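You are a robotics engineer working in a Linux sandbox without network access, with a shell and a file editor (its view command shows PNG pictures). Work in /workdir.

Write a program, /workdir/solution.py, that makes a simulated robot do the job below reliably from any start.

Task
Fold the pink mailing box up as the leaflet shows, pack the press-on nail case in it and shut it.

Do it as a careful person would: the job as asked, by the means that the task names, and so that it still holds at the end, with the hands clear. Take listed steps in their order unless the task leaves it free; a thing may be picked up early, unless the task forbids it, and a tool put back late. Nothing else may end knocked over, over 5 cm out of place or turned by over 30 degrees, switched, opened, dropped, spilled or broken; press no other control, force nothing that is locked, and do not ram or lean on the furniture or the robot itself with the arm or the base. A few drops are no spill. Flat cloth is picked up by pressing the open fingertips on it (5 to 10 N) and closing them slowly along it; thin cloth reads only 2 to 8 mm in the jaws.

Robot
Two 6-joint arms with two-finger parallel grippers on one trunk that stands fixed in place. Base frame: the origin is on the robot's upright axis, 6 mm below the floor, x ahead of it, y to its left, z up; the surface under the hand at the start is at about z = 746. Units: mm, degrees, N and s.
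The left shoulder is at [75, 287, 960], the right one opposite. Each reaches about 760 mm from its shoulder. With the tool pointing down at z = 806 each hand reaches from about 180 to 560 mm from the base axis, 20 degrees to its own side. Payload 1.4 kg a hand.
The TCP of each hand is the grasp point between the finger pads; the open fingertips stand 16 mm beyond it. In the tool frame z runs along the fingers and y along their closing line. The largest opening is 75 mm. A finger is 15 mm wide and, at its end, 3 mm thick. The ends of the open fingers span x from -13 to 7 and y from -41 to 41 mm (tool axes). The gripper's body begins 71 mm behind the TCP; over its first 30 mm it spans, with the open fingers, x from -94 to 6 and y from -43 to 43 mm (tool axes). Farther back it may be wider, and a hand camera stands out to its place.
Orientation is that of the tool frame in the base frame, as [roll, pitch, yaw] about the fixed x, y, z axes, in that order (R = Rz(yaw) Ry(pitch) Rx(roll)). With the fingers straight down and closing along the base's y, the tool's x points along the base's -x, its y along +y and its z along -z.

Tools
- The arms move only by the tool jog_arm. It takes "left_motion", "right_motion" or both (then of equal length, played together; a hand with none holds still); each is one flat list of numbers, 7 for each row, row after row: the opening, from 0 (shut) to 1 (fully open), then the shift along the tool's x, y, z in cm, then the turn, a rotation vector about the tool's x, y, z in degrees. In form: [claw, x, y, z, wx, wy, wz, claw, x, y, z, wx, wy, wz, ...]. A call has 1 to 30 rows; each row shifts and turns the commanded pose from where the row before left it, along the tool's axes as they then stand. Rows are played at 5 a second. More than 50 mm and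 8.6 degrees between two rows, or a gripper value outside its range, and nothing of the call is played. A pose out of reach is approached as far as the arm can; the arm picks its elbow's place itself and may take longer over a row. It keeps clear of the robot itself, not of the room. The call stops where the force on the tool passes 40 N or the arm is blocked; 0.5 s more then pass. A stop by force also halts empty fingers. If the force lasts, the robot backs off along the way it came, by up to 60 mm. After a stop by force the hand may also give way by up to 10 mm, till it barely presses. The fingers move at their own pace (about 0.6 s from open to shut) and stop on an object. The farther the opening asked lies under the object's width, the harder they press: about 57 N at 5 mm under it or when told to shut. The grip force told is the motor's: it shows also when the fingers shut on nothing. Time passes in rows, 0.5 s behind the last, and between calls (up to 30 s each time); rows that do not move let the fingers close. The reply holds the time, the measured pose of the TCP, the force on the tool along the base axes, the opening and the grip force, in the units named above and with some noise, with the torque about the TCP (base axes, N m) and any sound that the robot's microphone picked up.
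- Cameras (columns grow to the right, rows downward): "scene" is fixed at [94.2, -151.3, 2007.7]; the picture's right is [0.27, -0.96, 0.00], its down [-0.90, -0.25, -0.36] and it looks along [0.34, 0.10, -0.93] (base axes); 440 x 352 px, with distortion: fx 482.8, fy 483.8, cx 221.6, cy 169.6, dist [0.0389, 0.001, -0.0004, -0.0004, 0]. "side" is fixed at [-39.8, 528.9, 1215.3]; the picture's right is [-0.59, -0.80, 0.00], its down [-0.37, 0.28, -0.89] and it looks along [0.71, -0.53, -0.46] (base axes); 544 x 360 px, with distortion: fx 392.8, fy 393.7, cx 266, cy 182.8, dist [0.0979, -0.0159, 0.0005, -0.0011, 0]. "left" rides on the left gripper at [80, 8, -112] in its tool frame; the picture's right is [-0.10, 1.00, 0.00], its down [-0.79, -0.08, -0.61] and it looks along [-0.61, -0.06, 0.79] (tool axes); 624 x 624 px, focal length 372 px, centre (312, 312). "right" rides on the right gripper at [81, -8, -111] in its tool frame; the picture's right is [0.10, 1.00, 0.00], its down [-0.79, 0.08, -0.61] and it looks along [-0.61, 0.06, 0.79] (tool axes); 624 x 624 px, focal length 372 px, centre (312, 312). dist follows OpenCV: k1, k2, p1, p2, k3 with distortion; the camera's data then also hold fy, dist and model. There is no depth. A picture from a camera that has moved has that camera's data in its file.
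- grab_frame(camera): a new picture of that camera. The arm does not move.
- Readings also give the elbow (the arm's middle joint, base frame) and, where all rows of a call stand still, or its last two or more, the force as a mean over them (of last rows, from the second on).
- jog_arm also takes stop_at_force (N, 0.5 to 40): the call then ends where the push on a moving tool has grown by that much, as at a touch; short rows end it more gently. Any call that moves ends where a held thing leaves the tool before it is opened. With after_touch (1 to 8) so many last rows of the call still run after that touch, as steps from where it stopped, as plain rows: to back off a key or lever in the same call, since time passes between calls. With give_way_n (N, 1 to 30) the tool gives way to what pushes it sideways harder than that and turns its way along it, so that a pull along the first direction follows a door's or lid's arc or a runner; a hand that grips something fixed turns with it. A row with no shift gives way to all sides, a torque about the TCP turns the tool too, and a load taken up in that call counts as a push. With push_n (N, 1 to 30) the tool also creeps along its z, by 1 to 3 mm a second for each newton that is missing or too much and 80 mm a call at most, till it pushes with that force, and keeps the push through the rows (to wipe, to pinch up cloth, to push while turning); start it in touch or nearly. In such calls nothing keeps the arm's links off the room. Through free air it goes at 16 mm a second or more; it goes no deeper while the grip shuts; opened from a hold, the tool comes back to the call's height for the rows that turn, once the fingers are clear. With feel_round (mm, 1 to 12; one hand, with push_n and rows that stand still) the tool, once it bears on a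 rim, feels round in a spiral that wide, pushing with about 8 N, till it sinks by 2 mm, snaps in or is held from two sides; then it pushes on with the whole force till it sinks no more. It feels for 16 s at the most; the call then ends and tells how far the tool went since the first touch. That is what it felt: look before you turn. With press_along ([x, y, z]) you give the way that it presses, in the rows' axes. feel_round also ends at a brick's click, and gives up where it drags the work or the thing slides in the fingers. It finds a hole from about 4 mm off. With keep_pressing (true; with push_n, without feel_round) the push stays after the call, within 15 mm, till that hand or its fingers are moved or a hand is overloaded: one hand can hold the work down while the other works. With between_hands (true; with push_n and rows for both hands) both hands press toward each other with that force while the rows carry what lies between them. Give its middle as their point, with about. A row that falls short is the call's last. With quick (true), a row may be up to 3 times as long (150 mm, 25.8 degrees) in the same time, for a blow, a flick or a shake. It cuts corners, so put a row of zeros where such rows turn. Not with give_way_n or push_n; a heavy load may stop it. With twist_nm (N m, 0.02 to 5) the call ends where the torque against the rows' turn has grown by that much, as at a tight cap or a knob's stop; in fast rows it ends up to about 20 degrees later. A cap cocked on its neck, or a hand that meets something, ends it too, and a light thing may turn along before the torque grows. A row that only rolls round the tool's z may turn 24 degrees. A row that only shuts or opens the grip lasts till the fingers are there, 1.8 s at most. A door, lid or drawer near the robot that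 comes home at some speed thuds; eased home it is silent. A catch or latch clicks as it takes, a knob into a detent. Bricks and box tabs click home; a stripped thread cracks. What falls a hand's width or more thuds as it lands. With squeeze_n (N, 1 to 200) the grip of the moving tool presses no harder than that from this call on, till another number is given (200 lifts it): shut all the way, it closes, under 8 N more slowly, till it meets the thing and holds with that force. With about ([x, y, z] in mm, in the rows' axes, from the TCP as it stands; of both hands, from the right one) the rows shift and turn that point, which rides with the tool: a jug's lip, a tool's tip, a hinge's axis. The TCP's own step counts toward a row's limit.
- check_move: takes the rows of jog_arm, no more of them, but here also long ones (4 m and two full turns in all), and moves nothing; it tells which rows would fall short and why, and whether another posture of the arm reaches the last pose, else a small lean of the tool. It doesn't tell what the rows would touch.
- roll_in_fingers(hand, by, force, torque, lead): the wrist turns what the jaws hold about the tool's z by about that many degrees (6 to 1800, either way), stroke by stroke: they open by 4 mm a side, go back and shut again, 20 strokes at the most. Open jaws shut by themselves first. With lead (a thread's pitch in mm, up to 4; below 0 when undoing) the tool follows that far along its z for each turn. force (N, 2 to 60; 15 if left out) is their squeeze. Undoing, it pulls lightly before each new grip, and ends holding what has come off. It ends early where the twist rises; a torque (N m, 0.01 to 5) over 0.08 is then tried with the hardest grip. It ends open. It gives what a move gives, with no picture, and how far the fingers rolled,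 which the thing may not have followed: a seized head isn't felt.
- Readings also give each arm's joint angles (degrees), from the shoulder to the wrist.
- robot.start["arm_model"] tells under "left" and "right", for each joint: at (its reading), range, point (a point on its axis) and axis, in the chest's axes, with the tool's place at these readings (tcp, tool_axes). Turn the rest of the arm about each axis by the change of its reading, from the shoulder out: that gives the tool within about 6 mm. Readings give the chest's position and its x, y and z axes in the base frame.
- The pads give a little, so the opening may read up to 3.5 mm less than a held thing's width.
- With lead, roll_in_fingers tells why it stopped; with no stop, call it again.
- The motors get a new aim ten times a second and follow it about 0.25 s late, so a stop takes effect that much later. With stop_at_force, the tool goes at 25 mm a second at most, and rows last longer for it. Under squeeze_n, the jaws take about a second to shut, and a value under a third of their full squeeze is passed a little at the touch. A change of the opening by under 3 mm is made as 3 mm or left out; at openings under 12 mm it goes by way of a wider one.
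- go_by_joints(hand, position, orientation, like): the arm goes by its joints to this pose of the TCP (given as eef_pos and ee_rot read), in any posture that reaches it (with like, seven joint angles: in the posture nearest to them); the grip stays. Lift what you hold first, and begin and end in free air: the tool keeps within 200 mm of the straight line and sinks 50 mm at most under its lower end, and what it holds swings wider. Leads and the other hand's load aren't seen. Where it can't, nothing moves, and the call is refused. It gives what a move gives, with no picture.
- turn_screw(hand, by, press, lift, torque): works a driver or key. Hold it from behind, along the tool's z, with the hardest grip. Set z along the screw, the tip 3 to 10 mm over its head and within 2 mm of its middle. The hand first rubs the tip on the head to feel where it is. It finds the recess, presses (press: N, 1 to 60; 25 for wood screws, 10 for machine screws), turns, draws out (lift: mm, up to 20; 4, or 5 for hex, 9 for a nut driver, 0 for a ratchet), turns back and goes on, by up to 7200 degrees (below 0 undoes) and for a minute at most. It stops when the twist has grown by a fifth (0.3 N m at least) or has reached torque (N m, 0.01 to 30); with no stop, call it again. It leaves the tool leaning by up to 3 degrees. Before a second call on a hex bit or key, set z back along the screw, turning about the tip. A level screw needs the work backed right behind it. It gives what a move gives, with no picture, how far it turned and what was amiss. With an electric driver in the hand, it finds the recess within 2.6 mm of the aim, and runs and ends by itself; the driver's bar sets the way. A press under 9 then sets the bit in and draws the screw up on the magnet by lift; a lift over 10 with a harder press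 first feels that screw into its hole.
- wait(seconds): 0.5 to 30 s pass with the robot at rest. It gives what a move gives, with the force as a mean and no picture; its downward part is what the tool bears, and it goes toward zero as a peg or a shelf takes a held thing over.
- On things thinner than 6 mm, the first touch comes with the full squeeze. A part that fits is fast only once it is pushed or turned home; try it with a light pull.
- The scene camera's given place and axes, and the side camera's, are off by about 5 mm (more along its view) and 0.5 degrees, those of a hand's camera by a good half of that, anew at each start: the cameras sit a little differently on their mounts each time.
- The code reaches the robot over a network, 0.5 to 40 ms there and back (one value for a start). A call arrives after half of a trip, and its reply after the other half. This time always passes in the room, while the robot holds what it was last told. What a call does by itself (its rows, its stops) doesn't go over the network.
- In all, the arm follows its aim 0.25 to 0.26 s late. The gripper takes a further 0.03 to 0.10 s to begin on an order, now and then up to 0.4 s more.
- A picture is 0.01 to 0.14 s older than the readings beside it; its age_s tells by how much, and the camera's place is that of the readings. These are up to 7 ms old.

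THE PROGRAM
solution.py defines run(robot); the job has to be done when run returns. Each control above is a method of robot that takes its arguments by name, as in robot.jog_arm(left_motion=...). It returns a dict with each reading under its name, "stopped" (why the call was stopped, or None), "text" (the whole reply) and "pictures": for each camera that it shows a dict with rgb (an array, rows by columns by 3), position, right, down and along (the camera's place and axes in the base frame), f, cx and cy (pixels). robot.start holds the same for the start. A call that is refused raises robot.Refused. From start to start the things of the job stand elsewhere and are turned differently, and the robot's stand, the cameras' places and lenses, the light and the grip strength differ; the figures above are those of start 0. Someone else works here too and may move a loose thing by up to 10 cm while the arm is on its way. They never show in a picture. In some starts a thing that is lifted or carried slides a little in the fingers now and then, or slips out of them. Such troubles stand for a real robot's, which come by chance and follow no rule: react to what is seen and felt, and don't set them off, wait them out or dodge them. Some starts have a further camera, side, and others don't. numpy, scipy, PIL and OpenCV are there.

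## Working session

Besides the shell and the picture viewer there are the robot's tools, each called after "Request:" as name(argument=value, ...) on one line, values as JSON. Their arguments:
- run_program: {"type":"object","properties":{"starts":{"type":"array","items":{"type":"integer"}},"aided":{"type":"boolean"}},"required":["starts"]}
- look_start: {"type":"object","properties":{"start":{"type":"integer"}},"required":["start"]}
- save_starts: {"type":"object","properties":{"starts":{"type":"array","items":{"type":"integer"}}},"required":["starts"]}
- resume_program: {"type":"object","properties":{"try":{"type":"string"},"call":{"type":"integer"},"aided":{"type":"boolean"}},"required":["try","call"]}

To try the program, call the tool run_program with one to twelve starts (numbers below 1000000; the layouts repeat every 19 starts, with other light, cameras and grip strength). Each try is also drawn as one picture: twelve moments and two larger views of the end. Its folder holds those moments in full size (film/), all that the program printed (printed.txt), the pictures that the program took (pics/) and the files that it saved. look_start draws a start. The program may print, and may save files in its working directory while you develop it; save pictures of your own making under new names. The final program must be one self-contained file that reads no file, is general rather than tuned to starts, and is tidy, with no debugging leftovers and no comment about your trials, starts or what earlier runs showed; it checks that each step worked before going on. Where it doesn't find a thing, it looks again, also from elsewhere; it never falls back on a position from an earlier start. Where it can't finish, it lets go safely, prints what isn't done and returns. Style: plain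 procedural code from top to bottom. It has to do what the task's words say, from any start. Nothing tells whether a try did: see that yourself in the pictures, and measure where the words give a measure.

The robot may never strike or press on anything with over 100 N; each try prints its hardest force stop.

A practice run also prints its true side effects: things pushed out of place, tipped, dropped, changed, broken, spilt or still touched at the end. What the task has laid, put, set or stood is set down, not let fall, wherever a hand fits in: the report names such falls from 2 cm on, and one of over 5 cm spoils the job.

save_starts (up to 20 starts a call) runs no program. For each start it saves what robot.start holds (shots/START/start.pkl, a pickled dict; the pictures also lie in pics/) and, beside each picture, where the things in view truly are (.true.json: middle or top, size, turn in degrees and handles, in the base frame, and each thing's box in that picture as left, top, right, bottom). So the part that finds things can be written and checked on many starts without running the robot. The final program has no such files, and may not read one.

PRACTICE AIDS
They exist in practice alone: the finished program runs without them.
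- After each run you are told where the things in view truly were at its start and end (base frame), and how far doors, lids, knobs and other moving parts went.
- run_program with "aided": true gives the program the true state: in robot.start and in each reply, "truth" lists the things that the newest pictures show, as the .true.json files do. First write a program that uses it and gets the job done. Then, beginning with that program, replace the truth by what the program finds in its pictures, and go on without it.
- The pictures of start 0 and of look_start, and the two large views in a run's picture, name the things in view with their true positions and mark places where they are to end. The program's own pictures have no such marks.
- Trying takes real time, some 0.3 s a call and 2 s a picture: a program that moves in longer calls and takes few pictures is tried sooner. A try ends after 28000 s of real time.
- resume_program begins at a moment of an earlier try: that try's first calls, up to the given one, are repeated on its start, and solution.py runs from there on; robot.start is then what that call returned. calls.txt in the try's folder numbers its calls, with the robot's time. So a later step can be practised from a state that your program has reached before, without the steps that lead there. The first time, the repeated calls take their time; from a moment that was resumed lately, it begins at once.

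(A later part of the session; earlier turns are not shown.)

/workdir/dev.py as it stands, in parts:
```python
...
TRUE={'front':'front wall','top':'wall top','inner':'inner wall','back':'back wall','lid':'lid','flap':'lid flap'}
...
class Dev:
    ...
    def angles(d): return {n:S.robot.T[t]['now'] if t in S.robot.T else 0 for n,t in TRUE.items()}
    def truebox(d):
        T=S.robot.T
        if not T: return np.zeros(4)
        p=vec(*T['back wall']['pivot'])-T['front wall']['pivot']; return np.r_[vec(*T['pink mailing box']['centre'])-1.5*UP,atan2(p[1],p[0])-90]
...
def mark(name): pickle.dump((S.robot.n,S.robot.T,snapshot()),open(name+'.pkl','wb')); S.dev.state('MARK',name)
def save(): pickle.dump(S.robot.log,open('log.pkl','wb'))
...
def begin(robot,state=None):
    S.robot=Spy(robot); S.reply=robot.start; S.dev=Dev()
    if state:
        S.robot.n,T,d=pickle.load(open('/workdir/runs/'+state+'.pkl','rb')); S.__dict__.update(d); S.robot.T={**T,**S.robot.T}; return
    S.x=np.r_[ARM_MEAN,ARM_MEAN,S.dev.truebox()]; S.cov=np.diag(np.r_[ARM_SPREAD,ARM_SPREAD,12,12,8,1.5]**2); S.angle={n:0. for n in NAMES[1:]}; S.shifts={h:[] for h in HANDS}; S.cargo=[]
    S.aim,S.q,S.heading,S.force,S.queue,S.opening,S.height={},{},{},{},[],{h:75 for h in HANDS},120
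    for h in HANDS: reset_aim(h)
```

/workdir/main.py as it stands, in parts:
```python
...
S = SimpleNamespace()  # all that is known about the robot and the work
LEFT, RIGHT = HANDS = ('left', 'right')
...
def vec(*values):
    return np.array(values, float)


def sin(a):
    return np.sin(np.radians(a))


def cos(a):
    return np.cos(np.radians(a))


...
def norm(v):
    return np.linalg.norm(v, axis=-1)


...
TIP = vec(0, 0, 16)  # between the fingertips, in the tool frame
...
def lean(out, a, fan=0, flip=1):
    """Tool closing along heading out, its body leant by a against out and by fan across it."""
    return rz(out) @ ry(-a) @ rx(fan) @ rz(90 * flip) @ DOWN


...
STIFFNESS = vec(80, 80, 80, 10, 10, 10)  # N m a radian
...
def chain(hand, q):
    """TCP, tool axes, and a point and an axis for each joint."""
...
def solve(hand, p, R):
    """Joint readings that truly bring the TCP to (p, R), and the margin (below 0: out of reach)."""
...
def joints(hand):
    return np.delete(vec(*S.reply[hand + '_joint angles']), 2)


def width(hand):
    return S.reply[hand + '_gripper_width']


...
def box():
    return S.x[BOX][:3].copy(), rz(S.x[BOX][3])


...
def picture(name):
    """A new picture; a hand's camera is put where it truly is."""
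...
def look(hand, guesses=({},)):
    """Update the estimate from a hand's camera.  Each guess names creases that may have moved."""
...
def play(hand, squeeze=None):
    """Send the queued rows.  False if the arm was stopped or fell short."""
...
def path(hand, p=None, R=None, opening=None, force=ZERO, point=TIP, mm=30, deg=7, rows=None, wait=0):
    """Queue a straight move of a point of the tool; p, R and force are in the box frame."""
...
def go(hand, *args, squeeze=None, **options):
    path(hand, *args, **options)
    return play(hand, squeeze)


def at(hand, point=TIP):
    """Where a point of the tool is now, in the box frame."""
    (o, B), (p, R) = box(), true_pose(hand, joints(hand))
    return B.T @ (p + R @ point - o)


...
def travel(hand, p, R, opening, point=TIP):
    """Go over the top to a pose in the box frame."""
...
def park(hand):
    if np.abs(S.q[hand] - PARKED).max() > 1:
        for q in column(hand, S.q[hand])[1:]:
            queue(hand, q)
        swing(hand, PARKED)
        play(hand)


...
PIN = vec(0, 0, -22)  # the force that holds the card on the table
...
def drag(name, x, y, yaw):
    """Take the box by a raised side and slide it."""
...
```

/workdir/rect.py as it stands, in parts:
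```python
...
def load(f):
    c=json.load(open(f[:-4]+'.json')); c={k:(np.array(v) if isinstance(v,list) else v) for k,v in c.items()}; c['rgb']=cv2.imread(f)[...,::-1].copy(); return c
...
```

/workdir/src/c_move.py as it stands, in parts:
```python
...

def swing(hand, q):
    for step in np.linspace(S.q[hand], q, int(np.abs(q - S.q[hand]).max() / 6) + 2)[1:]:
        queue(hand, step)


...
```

```bash
cd /workdir && cat dev.py solution.py build.sh v.py
```

```text
import os,sys,pickle,numpy as np,cv2
os.system('sh /workdir/build.sh') if 0 else None
import main
from main import *
np.set_printoptions(precision=1,suppress=True,linewidth=200)
TRUE={'front':'front wall','top':'wall top','inner':'inner wall','back':'back wall','lid':'lid','flap':'lid flap'}
for n,w in (('L','left'),('R','right')): TRUE.update({'side'+n:w+' side','fear'+n:w+' front ear','bear'+n:w+' back ear','wing'+n:w+' lid wing'})
class Spy:
    def __init__(s,robot): s.r=robot; s.n=0; s.T={}; s.log=[]; s.Refused=robot.Refused; s.start=robot.start; s.note(robot.start)
    def note(s,r):
        for t in r.get('truth',[]): s.T[t['name'].replace('pink mailing box ','')]=t
    def __getattr__(s,k):
        def call(**kw):
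            s.n+=1; r=getattr(s.r,k)(**kw); s.note(r)
            if k!='grab_frame': s.log.append({'n':s.n,**{k:v for k,v in r.items() if k!='pictures'}})
            for key in r:
                if 'sound' in key or 'hear' in key or 'micro' in key: print('  SOUND',s.n,key,r[key])
            return r
        return call
class Dev:
    s=''; verbose=0; keep=1
    def angles(d): return {n:S.robot.T[t]['now'] if t in S.robot.T else 0 for n,t in TRUE.items()}
    def truebox(d):
        T=S.robot.T
        if not T: return np.zeros(4)
        p=vec(*T['back wall']['pivot'])-T['front wall']['pivot']; return np.r_[vec(*T['pink mailing box']['centre'])-1.5*UP,atan2(p[1],p[0])-90]
    def add(d,t): d.s+=' '+t
    def flush(d,t): print(t,d.s); d.s=''
    def state(d,*tag):
        print(*tag,'#%d'%S.robot.n,d.truebox().round(),'est',(S.x[BOX]-d.truebox()).round(),' '.join('%s=%.0f(%.0f)'%(n,a,S.angle[n]) for n,a in d.angles().items() if max(abs(a),abs(S.angle[n]))>2.5))
    def looked(d,hand,cam,hidden,f):
        im=cam['rgb'][...,::-1].copy(); n=S.robot.n
        if d.keep: pickle.dump(dict(hand=hand,cam={k:v for k,v in cam.items() if k!='rgb'},true=d.angles(),S=snapshot(),reply={k:v for k,v in S.reply.items() if k!='pictures'}),open('look%03d.pkl'%n,'wb'))
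        if f:
            o,B=box()
            for u in expected_edges(cam,frames({**S.angle,**f.angles},o+f.x[:3],rotation(f.x[3:6])@B),hidden)[2]: cv2.circle(im,tuple(((u-.5)*4).round().astype(int)),4,(0,255,0),-1,cv2.LINE_AA,2)
        cv2.imwrite('look%03d.jpg'%n,im[::-1,::-1] if hand in HANDS else im)
        if not f: print('  look',n,'none')
        elif d.verbose or f.share<.62 or f.count<45: print('  look',n,hand[0],'%.2f %d'%(f.share,f.count),f.x[:6])
def snapshot(): return {k:v for k,v in S.__dict__.items() if k not in('robot','reply','dev')}
def mark(name): pickle.dump((S.robot.n,S.robot.T,snapshot()),open(name+'.pkl','wb')); S.dev.state('MARK',name)
def save(): pickle.dump(S.robot.log,open('log.pkl','wb'))
Dev.mark=staticmethod(mark)
def begin(robot,state=None):
    S.robot=Spy(robot); S.reply=robot.start; S.dev=Dev()
    if state:
        S.robot.n,T,d=pickle.load(open('/workdir/runs/'+state+'.pkl','rb')); S.__dict__.update(d); S.robot.T={**T,**S.robot.T}; return
    S.x=np.r_[ARM_MEAN,ARM_MEAN,S.dev.truebox()]; S.cov=np.diag(np.r_[ARM_SPREAD,ARM_SPREAD,12,12,8,1.5]**2); S.angle={n:0. for n in NAMES[1:]}; S.shifts={h:[] for h in HANDS}; S.cargo=[]
    S.aim,S.q,S.heading,S.force,S.queue,S.opening,S.height={},{},{},{},[],{h:75 for h in HANDS},120
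    for h in HANDS: reset_aim(h)
import sys; sys.path.insert(0,'/workdir')
from dev import *
def s2(tag):
    A=S.dev.angles(); print(tag,'#%d'%S.robot.n,at(RIGHT).round(),'w%.0f'%width(RIGHT),'F',(box()[1].T@S.reply['right_wrist_force']).round(),'| %.0f %.0f %.0f | s %.0f %.0f e %.0f %.0f'%tuple(A[n] for n in ('front','top','inner','sideL','sideR','fearL','fearR')),S.dev.truebox().round())
def run(robot):
    begin(robot,'030_start9/inner')
    hold(LEFT,vec(-25,18,3),lean(90,-25,0,-1),0)
    X=25; W=lambda a:lean(-90,a,10,1)
    travel(RIGHT,vec(X,-180,40),W(-45),0); look(RIGHT); go(RIGHT,vec(X,-175,4)); mark('scoop')
    go(RIGHT,vec(X,-140,4),mm=8); s2('under')
    for f,r,a in ((30,63,-45),(60,60,-40),(90,64,-32),(105,70,-30),(116,72,-30),(126,68,-30),(134,60,-30),(140,52,-30)):
        go(RIGHT,vec(X,-69-r*cos(f),1.5+r*sin(f)),W(a),mm=6); s2('arc %d'%f)
        if f==126: mark('up')
    picture('right'); picture('left'); picture('scene'); mark('over')
    save()
cat /workdir/src/[a-z]_*.py > /workdir/main.py
import sys,glob,cv2,numpy as np
run,n=sys.argv[1],int(sys.argv[2]); skip=int(sys.argv[3]) if len(sys.argv)>3 else 0
f=sorted(glob.glob('runs/%s/pics/*.png'%run)); f=f[len(f)-n-skip:len(f)-skip]; ims=[]
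for x in f:
    im=cv2.imread(x)
    if 'left' in x or 'right' in x: im=im[::-1,::-1][124:]
    ims.append(cv2.resize(im,(im.shape[1]*400//im.shape[0],400)))
print([x.split('/')[-1] for x in f])
c=2 if n in(2,4) else 3
ims=[cv2.resize(i,(500,400)) for i in ims]; ims+=[ims[0]*0]*(-len(ims)%c)
cv2.imwrite('tmp/a.png',np.vstack([np.hstack(ims[i:i+c]) for i in range(0,len(ims),c)]))
```

```bash
cd /workdir && cat runs/032_start9/printed.txt; ls runs/032_start9 runs/032_start9/film; python v.py 032_start9 3; ls tmp | head -50
```

```text
  hold [-0.1 13.3 -4.1]
MARK scoop #221 [430.  51. 730.  18.] est [ 4. -2. -1. -0.] inner=36(37) sideL=70(70) fearL=80(80) bearL=76(76) sideR=63(63) fearR=76(75) bearR=77(77)
under #222 [  25. -141.    1.] w0 F [ 0. -0.  0.] | 0 0 36 | s 70 63 e 80 76 [430.  51. 730.  18.]
arc 30 #223 [  22. -129.   22.] w0 F [ 3. -1. -2.] | 9 4 44 | s 70 63 e 80 76 [430.  51. 730.  18.]
arc 60 #224 [  22. -119.   35.] w0 F [ 1. -3. -1.] | 20 7 53 | s 70 63 e 80 76 [430.  51. 730.  18.]
arc 90 #225 [ 23. -82.  61.] w0 F [ 2. -2. -1.] | 63 7 54 | s 70 63 e 80 76 [430.  51. 730.  18.]
arc 105 #226 [ 24. -61.  68.] w0 F [-1. -2.  0.] | 79 6 51 | s 70 63 e 85 85 [430.  52. 730.  18.]
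arc 116 #227 [ 26. -46.  68.] w0 F [-2. -2.  2.] | 88 6 51 | s 70 63 e 92 96 [430.  52. 730.  18.]
arc 126 #228 [ 27. -36.  63.] w0 F [-4. -2.  2.] | 96 7 55 | s 71 66 e 106 110 [430.  52. 730.  18.]
MARK up #228 [430.  52. 730.  18.] est [ 4. -3. -1. -0.] front=96(0) top=7(0) inner=55(37) sideL=71(70) fearL=106(80) bearL=76(76) sideR=66(63) fearR=110(75) bearR=77(77)
arc 134 #229 [ 27. -32.  59.] w0 F [-1. -2.  6.] | 98 8 58 | s 70 68 e 120 116 [430.  52. 730.  18.]
arc 140 #230 [ 27. -32.  57.] w0 F [-3. -3.  7.] | 99 9 58 | s 69 69 e 122 118 [430.  52. 730.  18.]
MARK over #233 [430.  52. 730.  18.] est [ 4. -3. -1. -0.] front=99(0) top=9(0) inner=58(37) sideL=69(70) fearL=122(80) bearL=76(76) sideR=69(63) fearR=118(75) bearR=77(77)
runs/032_start9:
calls.txt
film
film.png
log.pkl
look216.jpg
look216.pkl
look220.jpg
look220.pkl
over.pkl
pics
printed.txt
scoop.pkl
solution.py
up.pkl

runs/032_start9/film:
00_155s.png
01_173s.png
02_184s.png
03_207s.png
04_230s.png
05_258s.png
06_273s.png
07_306s.png
08_346s.png
09_386s.png
10_409s.png
11_429s.png
['274_right.png', '275_left.png', '276_scene.png']
a.png
all.png
all_left.png
all_side.png
b.png
cal_028_start16.pkl
cal_028_start9.pkl
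calpics_028_start16_0.pkl
calpics_028_start16_1.pkl
calpics_028_start9_0.pkl
calpics_028_start9_1.pkl
colX.pkl
exp_front.py
s0.png
stat.npy
```

View /workdir/tmp/a.png

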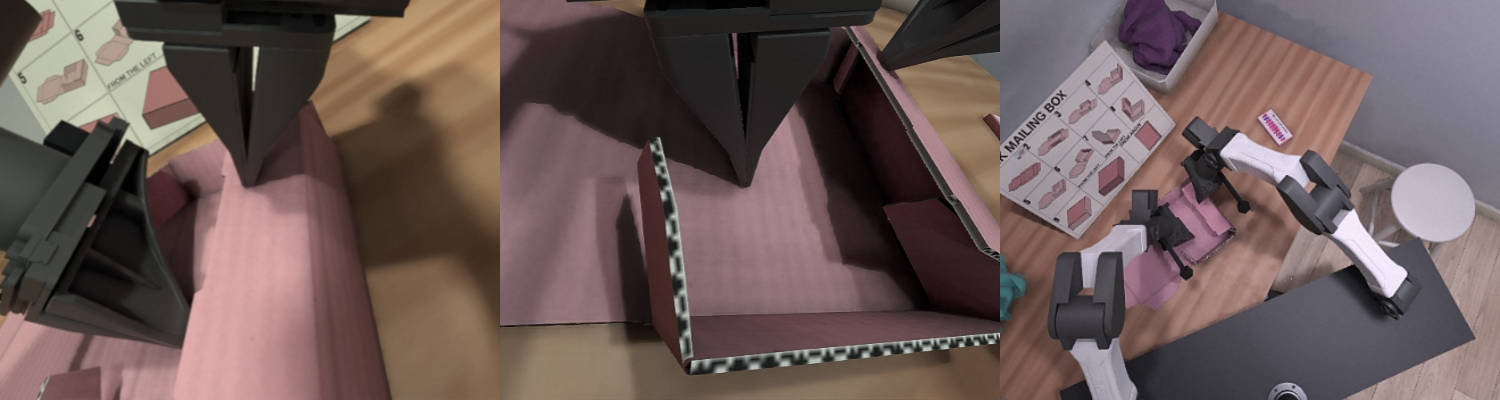

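View /workdir/start0/pics/000_side.png

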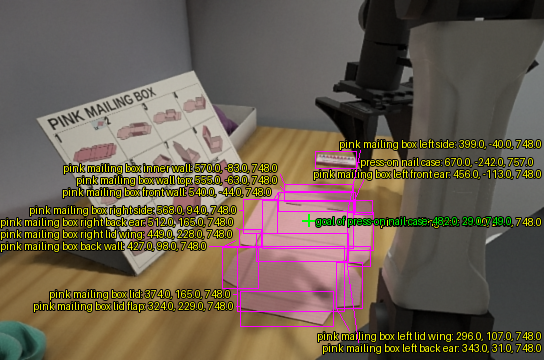

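```bash
cd /workdir && cat >> dev.py <<'EOF'
def s2(tag,hand=RIGHT):
    A=S.dev.angles(); print(tag,'#%d'%S.robot.n,at(hand).round(),'w%.0f'%width(hand),'F',S.force[hand].dot(box()[1]).round(),'| %.0f %.0f %.0f | s %.0f %.0f e %.0f %.0f'%tuple(A[n] for n in ('front','top','inner','sideL','sideR','fearL','fearR')),S.dev.truebox()[[0,1,3]].round())
def push_of(hand,point=TIP):
    q=joints(hand); p,R,points,axes=chain(hand,q); J=np.cross(axes,(p+R@point-points)/1000)
    C=J.T@(J/STIFFNESS[:,None])*1000
    p1,R1=chain(hand,S.q[hand])[:2]
    return box()[1].T@(S.force[hand]+np.linalg.solve(C,p1+R1@point-p-R@point))
def servo(hand,p,R=None,most=10,point=TIP,**k):
    f=push_of(hand,point); f*=min(1,most/(norm(f)+1e-9))
    return go(hand,p,R,force=f,point=point,**k)
EOF
cat > solution.py <<'EOF'
import sys; sys.path.insert(0,'/workdir')
from dev import *
def run(robot):
    begin(robot,'032_start9/scoop')
    X=25; W=lambda a:lean(-90,a,10,1)
    go(RIGHT,vec(X,-140,4),mm=8)
    for f,r,a in ((30,63,-45),(60,60,-40),(90,64,-32),(105,70,-30),(114,72,-30)):
        path(RIGHT,vec(X,-69-r*cos(f),1.5+r*sin(f)),W(a),mm=6)
    play(RIGHT); s2('arc'); mark('up')
    for y,z in ((-44,62),(-42,57),(-41,53),(-40,50),(-40,48),(-40,46),(-40,44),(-40,42),(-40,40),(-41,37),(-42,34),(-44,31)):
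        servo(RIGHT,vec(X,y,z),most=16,rows=2); s2('%d %d'%(y,z))
    picture('right'); picture('left'); mark('over')
    save()
EOF
```

```text
(no output)
```

Request:
resume_program(try="032_start9", call=221, aided=true)

```text
start 9: the program ran to its end; ended at 434 s after 16 calls; force stops 0; side effects: nail box is still touched; nail box inner is still touched; picture: runs/033_start9/film.png
truly, at the start (base frame, mm): pink mailing box middle [426.0, -8.0, 732.0], turned 30.0 degrees; press-on nail case middle [610.0, -260.0, 741.0], turned 13.0 degrees; pink mailing box inside top [425.0, -6.0, 733.0], turned 30.0 degrees; pink mailing box lid middle [337.0, 145.0, 732.0], turned to 0.0 degrees (shut 90.0, open 0.0); pink mailing box back wall middle [380.0, 71.0, 732.0], turned to -0.0 degrees (shut 90.0, open 0.0); pink mailing box left lid wing middle [251.0, 98.0, 732.0], turned to 0.0 degrees (shut 90.0, open 0.0); pink mailing box left back ear middle [287.0, 16.0, 732.0], turned to 0.0 degrees (shut 90.0, open 0.0); pink mailing box lid flap middle [297.0, 215.0, 732.0], turned to 0.0 degrees (shut 90.0, open 0.0); pink mailing box left side middle [332.0, -62.0, 732.0], turned to 0.0 degrees (shut 90.0, open 0.0); pink mailing box right lid wing middle [421.0, 196.0, 732.0], turned to 0.0 degrees (shut 90.0, open 0.0); pink mailing box right back ear middle [474.0, 124.0, 732.0], turned to 0.0 degrees (shut 90.0, open 0.0); pink mailing box right side middle [519.0, 47.0, 732.0], turned to 0.0 degrees (shut 90.0, open 0.0); pink mailing box front wall middle [471.0, -86.0, 732.0], turned to -0.0 degrees (shut 90.0, open 0.0); pink mailing box left front ear middle [379.0, -142.0, 732.0], turned to -0.0 degrees (shut 90.0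, open 0.0); pink mailing box wall top middle [484.0, -108.0, 732.0], turned to -0.0 degrees (shut 90.0, open 0.0); pink mailing box right front ear middle [566.0, -34.0, 732.0], turned to -0.0 degrees (shut 90.0, open 0.0)
truly, at the end (base frame, mm): pink mailing box middle [430.0, 52.0, 732.0], turned 18.0 degrees; press-on nail case middle [610.0, -260.0, 741.0], turned 13.0 degrees; pink mailing box inside top [430.0, 53.0, 733.0], turned 18.0 degrees; pink mailing box inner wall middle [442.0, 15.0, 783.0], turned to 62.7 degrees (shut 90.0, open 0.0); pink mailing box wall top middle [449.0, -6.0, 778.0], turned to 12.4 degrees (shut 90.0, open 0.0); pink mailing box front wall middle [450.0, -11.0, 753.0], turned to 99.2 degrees (shut 90.0, open 0.0); pink mailing box left back ear middle [341.0, 99.0, 760.0], turned to 75.5 degrees (shut 90.0, open 0.0); pink mailing box back wall middle [403.0, 138.0, 732.0], turned to 0.0 degrees (shut 90.0, open 0.0); pink mailing box right front ear middle [514.0, 25.0, 759.0], turned to 124.0 degrees (shut 90.0, open 0.0); pink mailing box left side middle [341.0, 23.0, 752.0], turned to 71.2 degrees (shut 90.0, open 0.0); pink mailing box right side middle [519.0, 80.0, 752.0], turned to 71.3 degrees (shut 90.0, open 0.0); pink mailing box left front ear middle [377.0, -18.0, 759.0], turned to 124.1 degrees (shut 90.0, open 0.0); pink mailing box right back ear middle [476.0, 141.0, 760.0], turned to 76.8 degrees (shut 90.0, open 0.0); pink mailing box lid middle [377.0, 220.0, 732.0], turned to -0.0 degrees (shut 90.0, open 0.0); pink mailing box left lid wing middle [283.0, 193.0, 732.0], turned to 0.0 degrees (shut 90.0, open 0.0); pink mailing box right lid wing middle [470.0, 252.0, 732.0], turned to 0.0 degrees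 (shut 90.0, open 0.0)
truly, parts that move: pink mailing box lid turns from 90 (shut) to 0 (open) degrees: 0 at the start, 0 to 0 on the way, -0 at the end; pink mailing box back wall turns from 90 (shut) to 0 (open) degrees: -0 at the start, -0 to -0 on the way, 0 at the end; pink mailing box left lid wing turns from 90 (shut) to 0 (open) degrees: 0 at the start, 0 to 0 on the way, 0 at the end; pink mailing box left back ear turns from 90 (shut) to 0 (open) degrees: 0 at the start, 0 to 75.5 on the way, 75.5 at the end; pink mailing box lid flap turns from 90 (shut) to 0 (open) degrees: 0 at the start, 0 to 0 on the way, 0 at the end; pink mailing box left side turns from 90 (shut) to 0 (open) degrees: 0 at the start, 0 to 71.2 on the way, 71.2 at the end; pink mailing box right lid wing turns from 90 (shut) to 0 (open) degrees: 0 at the start, 0 to 0 on the way, 0 at the end; pink mailing box right back ear turns from 90 (shut) to 0 (open) degrees: 0 at the start, 0 to 76.8 on the way, 76.8 at the end
arc #223 [ 26. -48.  68.] w0 F [0. 0. 0.] | 87 6 51 | s 70 63 e 91 95 [430.  51.  18.]
MARK up #223 [430.  51. 730.  18.] est [ 4. -2. -1. -0.] front=87(0) top=6(0) inner=51(37) sideL=70(70) fearL=91(80) bearL=76(76) sideR=63(63) fearR=95(75) bearR=77(77)
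-44 62 #224 [ 26. -43.  66.] w0 F [ 0.  2. -1.] | 91 6 52 | s 70 64 e 96 101 [430.  52.  18.]
-42 57 #225 [ 26. -39.  62.] w0 F [ 0.  2. -2.] | 95 7 56 | s 71 66 e 105 109 [430.  52.  18.]
-41 53 #226 [ 26. -36.  59.] w0 F [ 1.  2. -3.] | 97 8 58 | s 71 67 e 112 114 [430.  52.  18.]
-40 50 #227 [ 26. -35.  58.] w0 F [ 1.  1. -4.] | 98 8 60 | s 70 68 e 116 116 [430.  52.  18.]
-40 48 #228 [ 26. -35.  55.] w0 F [ 1.  1. -6.] | 99 8 60 | s 69 69 e 118 118 [430.  52.  18.]
-40 46 #229 [ 27. -35.  56.] w0 F [ 1.  1. -7.] | 99 9 60 | s 69 69 e 119 119 [430.  52.  18.]
-40 44 #230 [ 26. -35.  54.] w0 F [ 2.  1. -9.] | 99 9 61 | s 69 69 e 120 120 [430.  52.  18.]
-40 42 #231 [ 26. -35.  53.] w0 F [  2.   1. -11.] | 99 10 61 | s 70 70 e 121 121 [430.  52.  18.]
-40 40 #232 [ 27. -35.  52.] w0 F [  3.   1. -14.] | 99 11 61 | s 70 70 e 122 122 [430.  52.  18.]
-41 37 #233 [ 27. -37.  51.] w0 F [  3.   1. -16.] | 99 12 62 | s 70 71 e 123 122 [430.  52.  18.]
-42 34 #234 [ 27. -37.  51.] w0 F [  3.   2. -16.] | 99 12 62 | s 71 71 e 123 123 [430.  52.  18.]
-44 31 #235 [ 27. -36.  50.] w0 F [  3.   2. -16.] | 99 12 63 | s 71 71 e 124 124 [430.  52.  18.]
MARK over #237 [430.  52. 730.  18.] est [ 4. -3. -1. -0.] front=99(0) top=12(0) inner=63(37) sideL=71(70) fearL=124(80) bearL=76(76) sideR=71(63) fearR=124(75) bearR=77(77)
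```

```bash
cd /workdir && cat > solution.py <<'EOF'
import sys; sys.path.insert(0,'/workdir')
from dev import *
def run(robot):
    begin(robot,'030_start9/inner')
    R=lean(0,0,-22,1); OUT=vec(-6,37.5*np.sign(R[0,1]),16); IN=OUT*[1,-1,1]
    park(RIGHT)
    travel(LEFT,vec(114,15,70),R,75,OUT); look(LEFT)
    path(LEFT,vec(112,15,32),point=OUT,mm=12); path(LEFT,vec(89,15,12),point=OUT,mm=8);go(LEFT,vec(88,15,4),point=OUT,mm=8,wait=1); s2('straddle',LEFT)
    go(LEFT,vec(13,15,2),point=IN,force=PIN*.8,rows=3); s2('pin',LEFT); picture('left'); mark('held')
    X=-15; W=lambda a:lean(-90,a,0,1)
    travel(RIGHT,vec(X,-180,40),W(-45),0); look(RIGHT); go(RIGHT,vec(X,-175,4))
    go(RIGHT,vec(X,-140,4),mm=8)
    for f,r,a in ((30,63,-45),(60,60,-40),(90,64,-32),(105,70,-30),(114,72,-30)):
        path(RIGHT,vec(X,-69-r*cos(f),1.5+r*sin(f)),W(a),mm=6)
    play(RIGHT); s2('arc'); mark('up')
    for y,z in ((-42,62),(-38,55),(-37,50),(-36,46),(-36,42),(-36,38),(-36,34),(-37,30),(-38,30),(-38,30)):
        servo(RIGHT,vec(X,y,z),most=16,rows=2); s2('%d %d'%(y,z))
    picture('right'); picture('left'); mark('over')
    save()
EOF
```

```text
(no output)
```

Request:
resume_program(try="030_start9", call=214, aided=true)

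```text
start 9: the program ran to its end; ended at 437 s after 22 calls; force stops 0; side effects: nail box is still touched; nail box inner is still touched; picture: runs/034_start9/film.png
truly, at the start (base frame, mm): pink mailing box middle [426.0, -8.0, 732.0], turned 30.0 degrees; press-on nail case middle [610.0, -260.0, 741.0], turned 13.0 degrees; pink mailing box inside top [425.0, -6.0, 733.0], turned 30.0 degrees; pink mailing box lid middle [337.0, 145.0, 732.0], turned to 0.0 degrees (shut 90.0, open 0.0); pink mailing box back wall middle [380.0, 71.0, 732.0], turned to -0.0 degrees (shut 90.0, open 0.0); pink mailing box left lid wing middle [251.0, 98.0, 732.0], turned to 0.0 degrees (shut 90.0, open 0.0); pink mailing box left back ear middle [287.0, 16.0, 732.0], turned to 0.0 degrees (shut 90.0, open 0.0); pink mailing box lid flap middle [297.0, 215.0, 732.0], turned to 0.0 degrees (shut 90.0, open 0.0); pink mailing box left side middle [332.0, -62.0, 732.0], turned to 0.0 degrees (shut 90.0, open 0.0); pink mailing box right lid wing middle [421.0, 196.0, 732.0], turned to 0.0 degrees (shut 90.0, open 0.0); pink mailing box right back ear middle [474.0, 124.0, 732.0], turned to 0.0 degrees (shut 90.0, open 0.0); pink mailing box right side middle [519.0, 47.0, 732.0], turned to 0.0 degrees (shut 90.0, open 0.0); pink mailing box front wall middle [471.0, -86.0, 732.0], turned to -0.0 degrees (shut 90.0, open 0.0); pink mailing box left front ear middle [379.0, -142.0, 732.0], turned to -0.0 degrees (shut 90.0, open 0.0); pink mailing box wall top middle [484.0, -108.0, 732.0], turned to -0.0 degrees (shut 90.0, open 0.0); pink mailing box right front ear middle [566.0, -34.0, 732.0], turned to -0.0 degrees (shut 90.0, open 0.0)
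truly, at the end (base frame, mm): pink mailing box middle [413.0, 49.0, 732.0], turned 16.0 degrees; press-on nail case middle [610.0, -260.0, 741.0], turned 13.0 degrees; pink mailing box inside top [413.0, 51.0, 733.0], turned 16.0 degrees; pink mailing box inner wall middle [424.0, 12.0, 783.0], turned to 61.5 degrees (shut 90.0, open 0.0); pink mailing box wall top middle [430.0, -10.0, 778.0], turned to 14.1 degrees (shut 90.0, open 0.0); pink mailing box right side middle [503.0, 75.0, 752.0], turned to 72.4 degrees (shut 90.0, open 0.0); pink mailing box right back ear middle [462.0, 137.0, 759.0], turned to 76.8 degrees (shut 90.0, open 0.0); pink mailing box front wall middle [431.0, -14.0, 753.0], turned to 98.4 degrees (shut 90.0, open 0.0); pink mailing box left front ear middle [358.0, -19.0, 759.0], turned to 121.8 degrees (shut 90.0, open 0.0); pink mailing box right front ear middle [495.0, 19.0, 759.0], turned to 120.7 degrees (shut 90.0, open 0.0); pink mailing box back wall middle [389.0, 137.0, 732.0], turned to 0.0 degrees (shut 90.0, open 0.0); pink mailing box left side middle [323.0, 24.0, 752.0], turned to 71.9 degrees (shut 90.0, open 0.0); pink mailing box left back ear middle [326.0, 99.0, 759.0], turned to 75.5 degrees (shut 90.0, open 0.0); pink mailing box right lid wing middle [459.0, 248.0, 732.0], turned to 0.0 degrees (shut 90.0, open 0.0); pink mailing box lid middle [365.0, 219.0, 732.0], turned to -0.0 degrees (shut 90.0, open 0.0); pink mailing box left lid wing middle [270.0, 195.0, 732.0], turned to 0.0 degrees (shut 90.0, open 0.0)
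truly, parts that move: pink mailing box lid turns from 90 (shut) to 0 (open) degrees: 0 at the start, 0 to 0 on the way, -0 at the end; pink mailing box back wall turns from 90 (shut) to 0 (open) degrees: -0 at the start, -0 to -0 on the way, 0 at the end; pink mailing box left lid wing turns from 90 (shut) to 0 (open) degrees: 0 at the start, 0 to 0 on the way, 0 at the end; pink mailing box left back ear turns from 90 (shut) to 0 (open) degrees: 0 at the start, 0 to 75.5 on the way, 75.5 at the end; pink mailing box lid flap turns from 90 (shut) to 0 (open) degrees: 0 at the start, 0 to 0 on the way, 0 at the end; pink mailing box left side turns from 90 (shut) to 0 (open) degrees: 0 at the start, 0 to 71.9 on the way, 71.9 at the end; pink mailing box right lid wing turns from 90 (shut) to 0 (open) degrees: 0 at the start, 0 to 0 on the way, 0 at the end; pink mailing box right back ear turns from 90 (shut) to 0 (open) degrees: 0 at the start, 0 to 76.8 on the way, 76.8 at the end
  unreachable 216 l -0
  unreachable 216 l -2
straddle #217 [51. 15.  6.] w75 F [0. 0. 0.] | 0 0 36 | s 70 66 e 80 76 [413.  49.  16.]
  unreachable 217 l -1
pin #218 [51. 17.  2.] w75 F [  0.   0. -18.] | 0 0 36 | s 70 66 e 80 76 [413.  49.  16.]
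MARK held #219 [413.  49. 730.  16.] est [22.  0. -2.  1.] inner=36(36) sideL=70(71) fearL=80(81) bearL=76(76) sideR=66(63) fearR=76(76) bearR=77(77)
arc #224 [-14. -47.  66.] w0 F [0. 0. 0.] | 88 6 52 | s 70 66 e 92 95 [413.  49.  16.]
MARK up #224 [413.  49. 730.  16.] est [ 5. -2. -2. -0.] front=88(0) top=6(0) inner=52(36) sideL=70(71) fearL=92(81) bearL=76(76) sideR=66(63) fearR=95(75) bearR=77(77)
-42 62 #225 [-14. -44.  65.] w0 F [-0.  2. -0.] | 91 6 52 | s 70 66 e 96 100 [413.  49.  16.]
-38 55 #226 [-14. -36.  61.] w0 F [-0.  2. -2.] | 97 8 55 | s 70 69 e 112 110 [413.  49.  16.]
-37 50 #227 [-14. -35.  58.] w0 F [ 0.  3. -3.] | 98 8 57 | s 70 70 e 115 113 [413.  49.  16.]
-36 46 #228 [-15. -34.  57.] w0 F [ 0.  3. -5.] | 98 10 58 | s 69 70 e 116 115 [413.  49.  16.]
-36 42 #229 [-14. -34.  55.] w0 F [ 1.  4. -8.] | 98 11 58 | s 69 71 e 118 116 [413.  49.  16.]
-36 38 #230 [-15. -33.  53.] w0 F [  1.   5. -12.] | 98 12 58 | s 70 71 e 119 117 [413.  49.  16.]
-36 34 #231 [-15. -33.  52.] w0 F [  2.   6. -15.] | 99 13 58 | s 71 71 e 120 118 [413.  49.  16.]
-37 30 #232 [-15. -33.  51.] w0 F [  2.   6. -15.] | 98 14 59 | s 71 72 e 121 119 [413.  49.  16.]
-38 30 #233 [-14. -33.  51.] w0 F [  2.   5. -15.] | 98 14 60 | s 72 72 e 121 120 [413.  49.  16.]
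-38 30 #234 [-14. -34.  50.] w0 F [  2.   5. -15.] | 98 14 61 | s 72 72 e 122 121 [413.  49.  16.]
MARK over #236 [413.  49. 730.  16.] est [ 5. -2. -2. -0.] front=98(0) top=14(0) inner=62(36) sideL=72(71) fearL=122(81) bearL=76(76) sideR=72(63) fearR=121(75) bearR=77(77)
```

```bash
cd /workdir && cat > solution.py <<'EOF'
import sys; sys.path.insert(0,'/workdir')
from dev import *
def run(robot):
    begin(robot,'030_start9/inner')
    drag('sideL',408,48,15); mark('placed')
    R=lean(0,0,-15,1); IN=lambda w:vec(-6,-w/2*np.sign(R[0,1]),16)
    park(RIGHT)
    travel(LEFT,vec(38,10,70),R,75,IN(75)); look(LEFT)
    path(LEFT,vec(38,10,5),point=IN(75),mm=12,wait=1); go(LEFT,vec(38,10,2),point=IN(75),force=PIN*.8,rows=3); s2('pin',LEFT)
    go(LEFT,at(LEFT,IN(75)),lean(0,3,-15,1),48,PIN*.8,IN(50),rows=3,wait=3,squeeze=10); s2('shut',LEFT)
    picture('left'); mark('held')
    X=-15; W=lambda a:lean(-90,a,0,1)
    travel(RIGHT,vec(X,-180,40),W(-45),0); look(RIGHT,[{'sideR':90}]); go(RIGHT,vec(X,-175,4))
    go(RIGHT,vec(X,-140,4),mm=8)
    for f,r,a in ((30,63,-45),(60,60,-40),(90,64,-32),(105,70,-30),(114,72,-30)):
        path(RIGHT,vec(X,-69-r*cos(f),1.5+r*sin(f)),W(a),mm=6)
    play(RIGHT); s2('arc'); mark('up')
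    for y,z in ((-42,62),(-38,55),(-37,50),(-36,46),(-36,42),(-36,38),(-36,34),(-37,30),(-38,30),(-38,30)):
        servo(RIGHT,vec(X,y,z),most=18,rows=2); s2('%d %d'%(y,z))
    picture('right'); picture('left'); mark('over')
    save()
EOF
```

```text
(no output)
```

Request:
resume_program(try="030_start9", call=214, aided=true)

```text
start 9: the program ran to its end; ended at 448 s after 30 calls; force stops 0; side effects: nail box is still touched; nail box right side is still touched; picture: runs/035_start9/film.png
truly, at the start (base frame, mm): pink mailing box middle [426.0, -8.0, 732.0], turned 30.0 degrees; press-on nail case middle [610.0, -260.0, 741.0], turned 13.0 degrees; pink mailing box inside top [425.0, -6.0, 733.0], turned 30.0 degrees; pink mailing box lid middle [337.0, 145.0, 732.0], turned to 0.0 degrees (shut 90.0, open 0.0); pink mailing box back wall middle [380.0, 71.0, 732.0], turned to -0.0 degrees (shut 90.0, open 0.0); pink mailing box left lid wing middle [251.0, 98.0, 732.0], turned to 0.0 degrees (shut 90.0, open 0.0); pink mailing box left back ear middle [287.0, 16.0, 732.0], turned to 0.0 degrees (shut 90.0, open 0.0); pink mailing box lid flap middle [297.0, 215.0, 732.0], turned to 0.0 degrees (shut 90.0, open 0.0); pink mailing box left side middle [332.0, -62.0, 732.0], turned to 0.0 degrees (shut 90.0, open 0.0); pink mailing box right lid wing middle [421.0, 196.0, 732.0], turned to 0.0 degrees (shut 90.0, open 0.0); pink mailing box right back ear middle [474.0, 124.0, 732.0], turned to 0.0 degrees (shut 90.0, open 0.0); pink mailing box right side middle [519.0, 47.0, 732.0], turned to 0.0 degrees (shut 90.0, open 0.0); pink mailing box front wall middle [471.0, -86.0, 732.0], turned to -0.0 degrees (shut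 90.0, open 0.0); pink mailing box left front ear middle [379.0, -142.0, 732.0], turned to -0.0 degrees (shut 90.0, open 0.0); pink mailing box wall top middle [484.0, -108.0, 732.0], turned to -0.0 degrees (shut 90.0, open 0.0); pink mailing box right front ear middle [566.0, -34.0, 732.0], turned to -0.0 degrees (shut 90.0, open 0.0)
truly, at the end (base frame, mm): pink mailing box middle [400.0, 52.0, 732.0], turned 15.0 degrees; press-on nail case middle [610.0, -260.0, 741.0], turned 13.0 degrees; pink mailing box inside top [399.0, 54.0, 733.0], turned 15.0 degrees; pink mailing box right side middle [482.0, 75.0, 753.0], turned to 92.2 degrees (shut 90.0, open 0.0); pink mailing box left front ear middle [353.0, -34.0, 761.0], turned to 79.9 degrees (shut 90.0, open 0.0); pink mailing box right back ear middle [440.0, 138.0, 752.0], turned to 76.8 degrees (shut 90.0, open 0.0); pink mailing box front wall middle [424.0, -35.0, 732.0], turned to 0.0 degrees (shut 90.0, open 0.0); pink mailing box wall top middle [431.0, -59.0, 732.0], turned to -0.2 degrees (shut 90.0, open 0.0); pink mailing box right front ear middle [476.0, -2.0, 752.0], turned to 75.9 degrees (shut 90.0, open 0.0); pink mailing box left side middle [310.0, 27.0, 752.0], turned to 71.4 degrees (shut 90.0, open 0.0); pink mailing box inner wall middle [436.0, -78.0, 745.0], turned to 39.6 degrees (shut 90.0, open 0.0); pink mailing box back wall middle [376.0, 140.0, 732.0], turned to 0.0 degrees (shut 90.0, open 0.0); pink mailing box left back ear middle [312.0, 103.0, 760.0], turned to 75.5 degrees (shut 90.0, open 0.0); pink mailing box right lid wing middle [447.0, 251.0, 732.0], turned to 0.0 degrees (shut 90.0, open 0.0); pink mailing box lid middle [353.0, 222.0, 732.0], turned to -0.0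 degrees (shut 90.0, open 0.0); pink mailing box left lid wing middle [257.0, 199.0, 732.0], turned to 0.0 degrees (shut 90.0, open 0.0)
truly, parts that move: pink mailing box lid turns from 90 (shut) to 0 (open) degrees: 0 at the start, 0 to 0.1 on the way, -0 at the end; pink mailing box back wall turns from 90 (shut) to 0 (open) degrees: -0 at the start, -0.1 to -0 on the way, 0 at the end; pink mailing box left lid wing turns from 90 (shut) to 0 (open) degrees: 0 at the start, 0 to 0 on the way, 0 at the end; pink mailing box left back ear turns from 90 (shut) to 0 (open) degrees: 0 at the start, 0 to 75.5 on the way, 75.5 at the end; pink mailing box lid flap turns from 90 (shut) to 0 (open) degrees: 0 at the start, 0 to 0 on the way, 0 at the end; pink mailing box left side turns from 90 (shut) to 0 (open) degrees: 0 at the start, 0 to 71.4 on the way, 71.4 at the end; pink mailing box right lid wing turns from 90 (shut) to 0 (open) degrees: 0 at the start, 0 to 0 on the way, 0 at the end; pink mailing box right back ear turns from 90 (shut) to 0 (open) degrees: 0 at the start, 0 to 76.8 on the way, 76.8 at the end
dragged #222 [400.  51. 730.  16.] est [ 4. -4. -2. -0.] inner=36(36) sideL=71(72) fearL=80(79) bearL=76(76) sideR=63(62) fearR=76(76) bearR=77(77)
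MARK placed #222 [400.  51. 730.  16.] est [ 4. -4. -2. -0.] inner=36(36) sideL=71(72) fearL=80(79) bearL=76(76) sideR=63(62) fearR=76(76) bearR=77(77)
  unreachable 224 l -0
  unreachable 224 l -0
pin #225 [70.  7.  0.] w75 F [  0.   0. -18.] | 0 0 36 | s 71 63 e 80 76 [400.  51.  16.]
  unreachable 225 l -6
shut #226 [59.  9.  3.] w55 F [  0.   0. -18.] | -0 0 36 | s 71 92 e 80 76 [400.  52.  16.]
MARK held #227 [400.  52. 730.  16.] est [ 4. -4. -2. -0.] inner=36(36) sideL=71(71) fearL=80(80) bearL=76(75) sideR=92(63) fearR=76(76) bearR=77(77)
arc #232 [-11. -39.  66.] w0 F [0. 0. 0.] | 0 -0 40 | s 71 92 e 80 76 [400.  52.  16.]
MARK up #232 [400.  52. 730.  16.] est [ 4. -4. -2.  0.] inner=40(37) sideL=71(73) fearL=80(81) bearL=76(75) sideR=92(95) fearR=76(76) bearR=77(77)
-42 62 #233 [-20. -44.  58.] w0 F [-1. -0.  1.] | 0 -0 40 | s 71 92 e 80 76 [400.  52.  16.]
-38 55 #234 [-20. -41.  53.] w0 F [ 0. -0.  1.] | 0 -0 40 | s 71 92 e 80 76 [400.  52.  16.]
-37 50 #235 [-13. -37.  51.] w0 F [1. 0. 1.] | 0 -0 40 | s 71 92 e 80 76 [400.  52.  16.]
-36 46 #236 [-12. -36.  47.] w0 F [0. 0. 1.] | 0 -0 40 | s 71 92 e 80 76 [400.  52.  16.]
-36 42 #237 [-14. -35.  43.] w0 F [0. 1. 1.] | 0 -0 40 | s 71 92 e 80 76 [400.  52.  16.]
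-36 38 #238 [-17. -35.  37.] w0 F [-0.  0.  1.] | 0 -0 40 | s 71 92 e 80 76 [400.  52.  16.]
-36 34 #239 [-16. -36.  33.] w0 F [0. 0. 1.] | 0 -0 40 | s 71 92 e 80 76 [400.  52.  16.]
-37 30 #240 [-14. -36.  32.] w0 F [ 0. -0.  2.] | 0 -0 40 | s 71 92 e 80 76 [400.  52.  16.]
-38 30 #241 [-14. -38.  30.] w0 F [ 0. -0.  1.] | 0 -0 40 | s 71 92 e 80 76 [400.  52.  16.]
-38 30 #242 [-15. -39.  30.] w0 F [ 0. -0.  1.] | 0 -0 40 | s 71 92 e 80 76 [400.  52.  16.]
MARK over #244 [400.  52. 730.  16.] est [ 4. -4. -2.  0.] inner=40(37) sideL=71(73) fearL=80(81) bearL=76(75) sideR=92(95) fearR=76(76) bearR=77(77)
```

```bash
cd /workdir && cat lg4.py; tail -22 runs/035_start9/calls.txt | head -12 | cut -c1-200; ls runs/035_start9 runs/035_start9/pics | tail -40 | tr '\n' ' '; python - <<'EOF'
import cv2,numpy as np,glob
a=cv2.imread(sorted(glob.glob('runs/035_start9/look*.jpg'))[-1]); f=sorted(glob.glob('runs/035_start9/pics/*left.png'))[-2]; b=cv2.imread(f)[::-1,::-1]
cv2.imwrite('tmp/a.png',np.hstack([a,b]))
EOF
```

```text
import pickle,sys,numpy as np
from dev import *
run,h,name,out,a,b=sys.argv[1],sys.argv[2],sys.argv[3],float(sys.argv[4]),int(sys.argv[5]),int(sys.argv[6])
Lg=pickle.load(open('runs/%s/log.pkl'%run,'rb')); T={}
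for r in Lg:
    T.update({t['name'].replace('pink mailing box ',''):t for t in r.get('truth',[])})
    if not a<=r['n']<=b: continue
    o=np.array(T['pink mailing box']['centre']); d=np.array(T['back wall']['pivot'])-T['front wall']['pivot']
    B=rz(atan2(d[1],d[0])-90+out); S.reply=r; p,R=read_pose(h); w=width(h)
    t=sorted([B.T@(p+R@[0,s*w/2,16]-o) for s in (1,-1)],key=lambda x:x[0])
    F=B.T@r[h+'_wrist_force']; M=B.T@r[h+'_torque']+np.cross(B.T@(p-o)-t[0],F)/1000
    print(r['n'],'in',t[0],'out',t[1],'w',w,'gf',r[h+'_gripper_force'],'F',F.round(),'M',(M*10).round(),'ang %.0f'%T[TRUE[name]]['now'],(B.T@o)[:2].round())
223 422.4 s jog_arm
224 422.4 s grab_frame
225 425.1 s jog_arm
226 426.8 s jog_arm
227 426.8 s grab_frame
228 429.9 s jog_arm
229 429.9 s grab_frame
230 431.6 s jog_arm
231 433.2 s jog_arm
232 438.5 s jog_arm
233 439.4 s jog_arm
234 440.3 s jog_arm
runs/035_start9: calls.txt film film.png held.pkl log.pkl look216.jpg look216.pkl look222.jpg look222.pkl look224.jpg look224.pkl look229.jpg look229.pkl over.pkl pics placed.pkl printed.txt solution.py up.pkl  runs/035_start9/pics: 259_left.json 259_left.png 265_left.json 265_left.png 267_left.json 267_left.png 271_left.json 271_left.png 273_right.json 273_right.png 288_right.json 288_right.png 289_left.json 289_left.png 
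```

View /workdir/tmp/a.png

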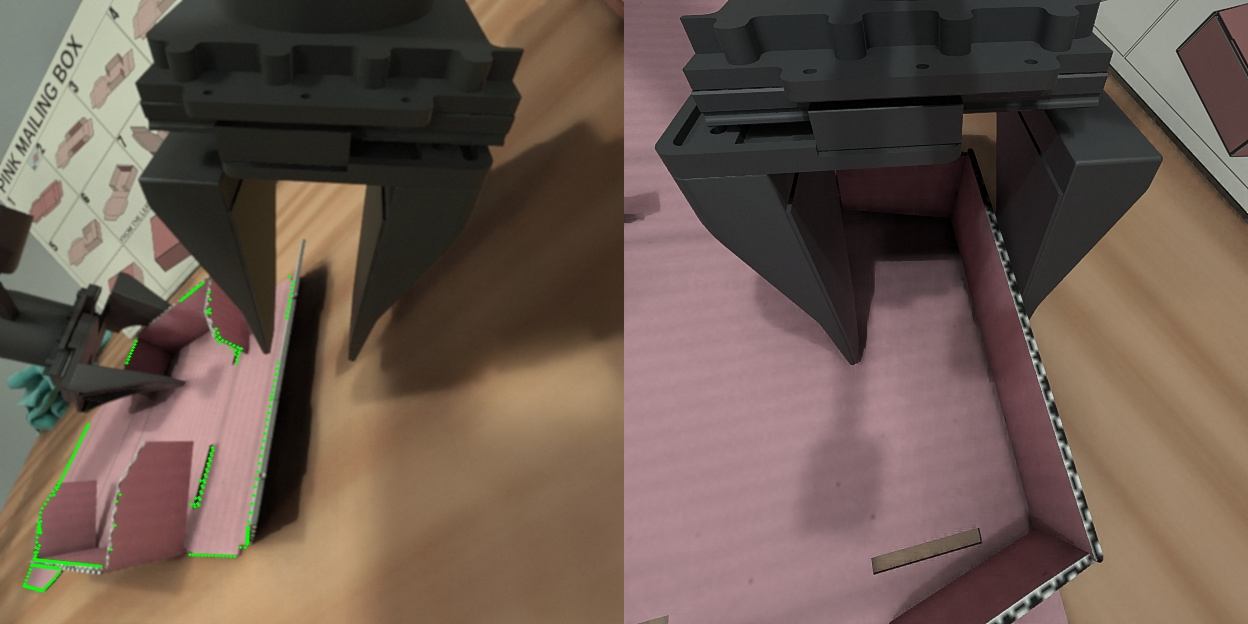

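```bash
cd /workdir && cat > lg5.py <<'EOF'
import pickle,sys,numpy as np
from dev import *
run,mk,h,a,b=sys.argv[1],sys.argv[2],sys.argv[3],int(sys.argv[4]),int(sys.argv[5])
names=sys.argv[6:] or ['front','top','inner']
S.__dict__.update(pickle.load(open('runs/%s/%s.pkl'%(run,mk),'rb'))[2])
Lg=pickle.load(open('runs/%s/log.pkl'%run,'rb')); T={}
for r in Lg:
    T.update({t['name'].replace('pink mailing box ',''):t for t in r.get('truth',[])})
    if not a<=r['n']<=b: continue
    S.reply=r; B=box()[1]
    print(r['n'],at(h).round(),'w',width(h),'gf',r[h+'_gripper_force'],'F',(B.T@r[h+'_wrist_force']).round(),' '.join('%.0f'%T[TRUE[n]]['now'] for n in names if TRUE[n] in T),r['stopped'] or '')
EOF
python lg5.py 035_start9 up right 228 233; python lg5.py 034_start9 up right 220 225
```

```text
228 [ -18. -181.   36.] w 30.0 gf 0.0 F [-2. -0.  1.] -0 0 36 
230 [ -16. -176.    5.] w 0.0 gf 0.1 F [ 1. -1.  0.] -0 0 36 
231 [ -17. -142.    2.] w 0.0 gf 0.0 F [ 3. -1. -0.] -0 0 36 
232 [-11. -39.  66.] w 0.0 gf 0.1 F [-5.  0.  0.] 0 -0 40 
233 [-20. -44.  58.] w 0.0 gf 0.1 F [1. 0. 0.] 0 -0 40 
220 [   4. -182.   36.] w 0.0 gf 0.1 F [ 1. -2. -0.] -0 0 36 
222 [ -14. -176.    3.] w 0.0 gf 0.0 F [ 2. -1. -1.] -0 0 36 
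223 [ -14. -142.    2.] w 0.0 gf 0.1 F [ 3. -1. -1.] -0 0 36 
224 [-14. -47.  66.] w 0.0 gf 0.0 F [-2. -2.  0.] 88 6 52 
225 [-14. -44.  65.] w 0.0 gf 0.1 F [ 1. -1.  3.] 91 6 52 
```

```bash
cd /workdir && python - <<'EOF'
import re
s=open('src/c_move.py').read()
s=s.replace("""        swing(hand, q)
    return play(hand)
""","""        swing(hand, q)
    return play(hand, 30)
""")
open('src/c_move.py','w').write(s)
EOF
sh build.sh; cat > solution.py <<'EOF'
import sys; sys.path.insert(0,'/workdir')
from dev import *
def run(robot):
    begin(robot,'035_start9/placed')
    R=lean(0,6,-15,1); IN=lambda w:vec(-6,-w/2*np.sign(R[0,1]),16)
    park(RIGHT)
    travel(LEFT,vec(38,10,70),R,75,IN(75)); look(LEFT)
    path(LEFT,vec(38,10,5),point=IN(75),mm=12,wait=1); go(LEFT,vec(38,10,2),point=IN(75),force=PIN*.8,rows=3); s2('pin',LEFT)
    X=-15; W=lambda a:lean(-90,a,0,1)
    travel(RIGHT,vec(X,-180,40),W(-45),0); look(RIGHT); go(RIGHT,vec(X,-175,4))
    go(RIGHT,vec(X,-140,4),mm=8)
    for f,r,a in ((30,63,-45),(60,60,-40),(90,64,-32),(105,70,-30)):
        path(RIGHT,vec(X,-69-r*cos(f),1.5+r*sin(f)),W(a),mm=6)
    play(RIGHT); s2('arc')
    go(LEFT,at(LEFT,IN(75)),lean(0,3,-15,1),50,PIN*.8,IN(53),rows=3,wait=3,squeeze=10); s2('shut',LEFT); mark('up')
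    for y,z in ((-48,68),(-42,62),(-38,55),(-37,50),(-36,46),(-36,42),(-36,38),(-36,34),(-37,30),(-38,30),(-38,30)):
        servo(RIGHT,vec(X,y,z),most=18,rows=2); s2('%d %d'%(y,z))
    picture('right'); picture('left'); mark('over')
    save()
EOF
```

```text
(no output)
```

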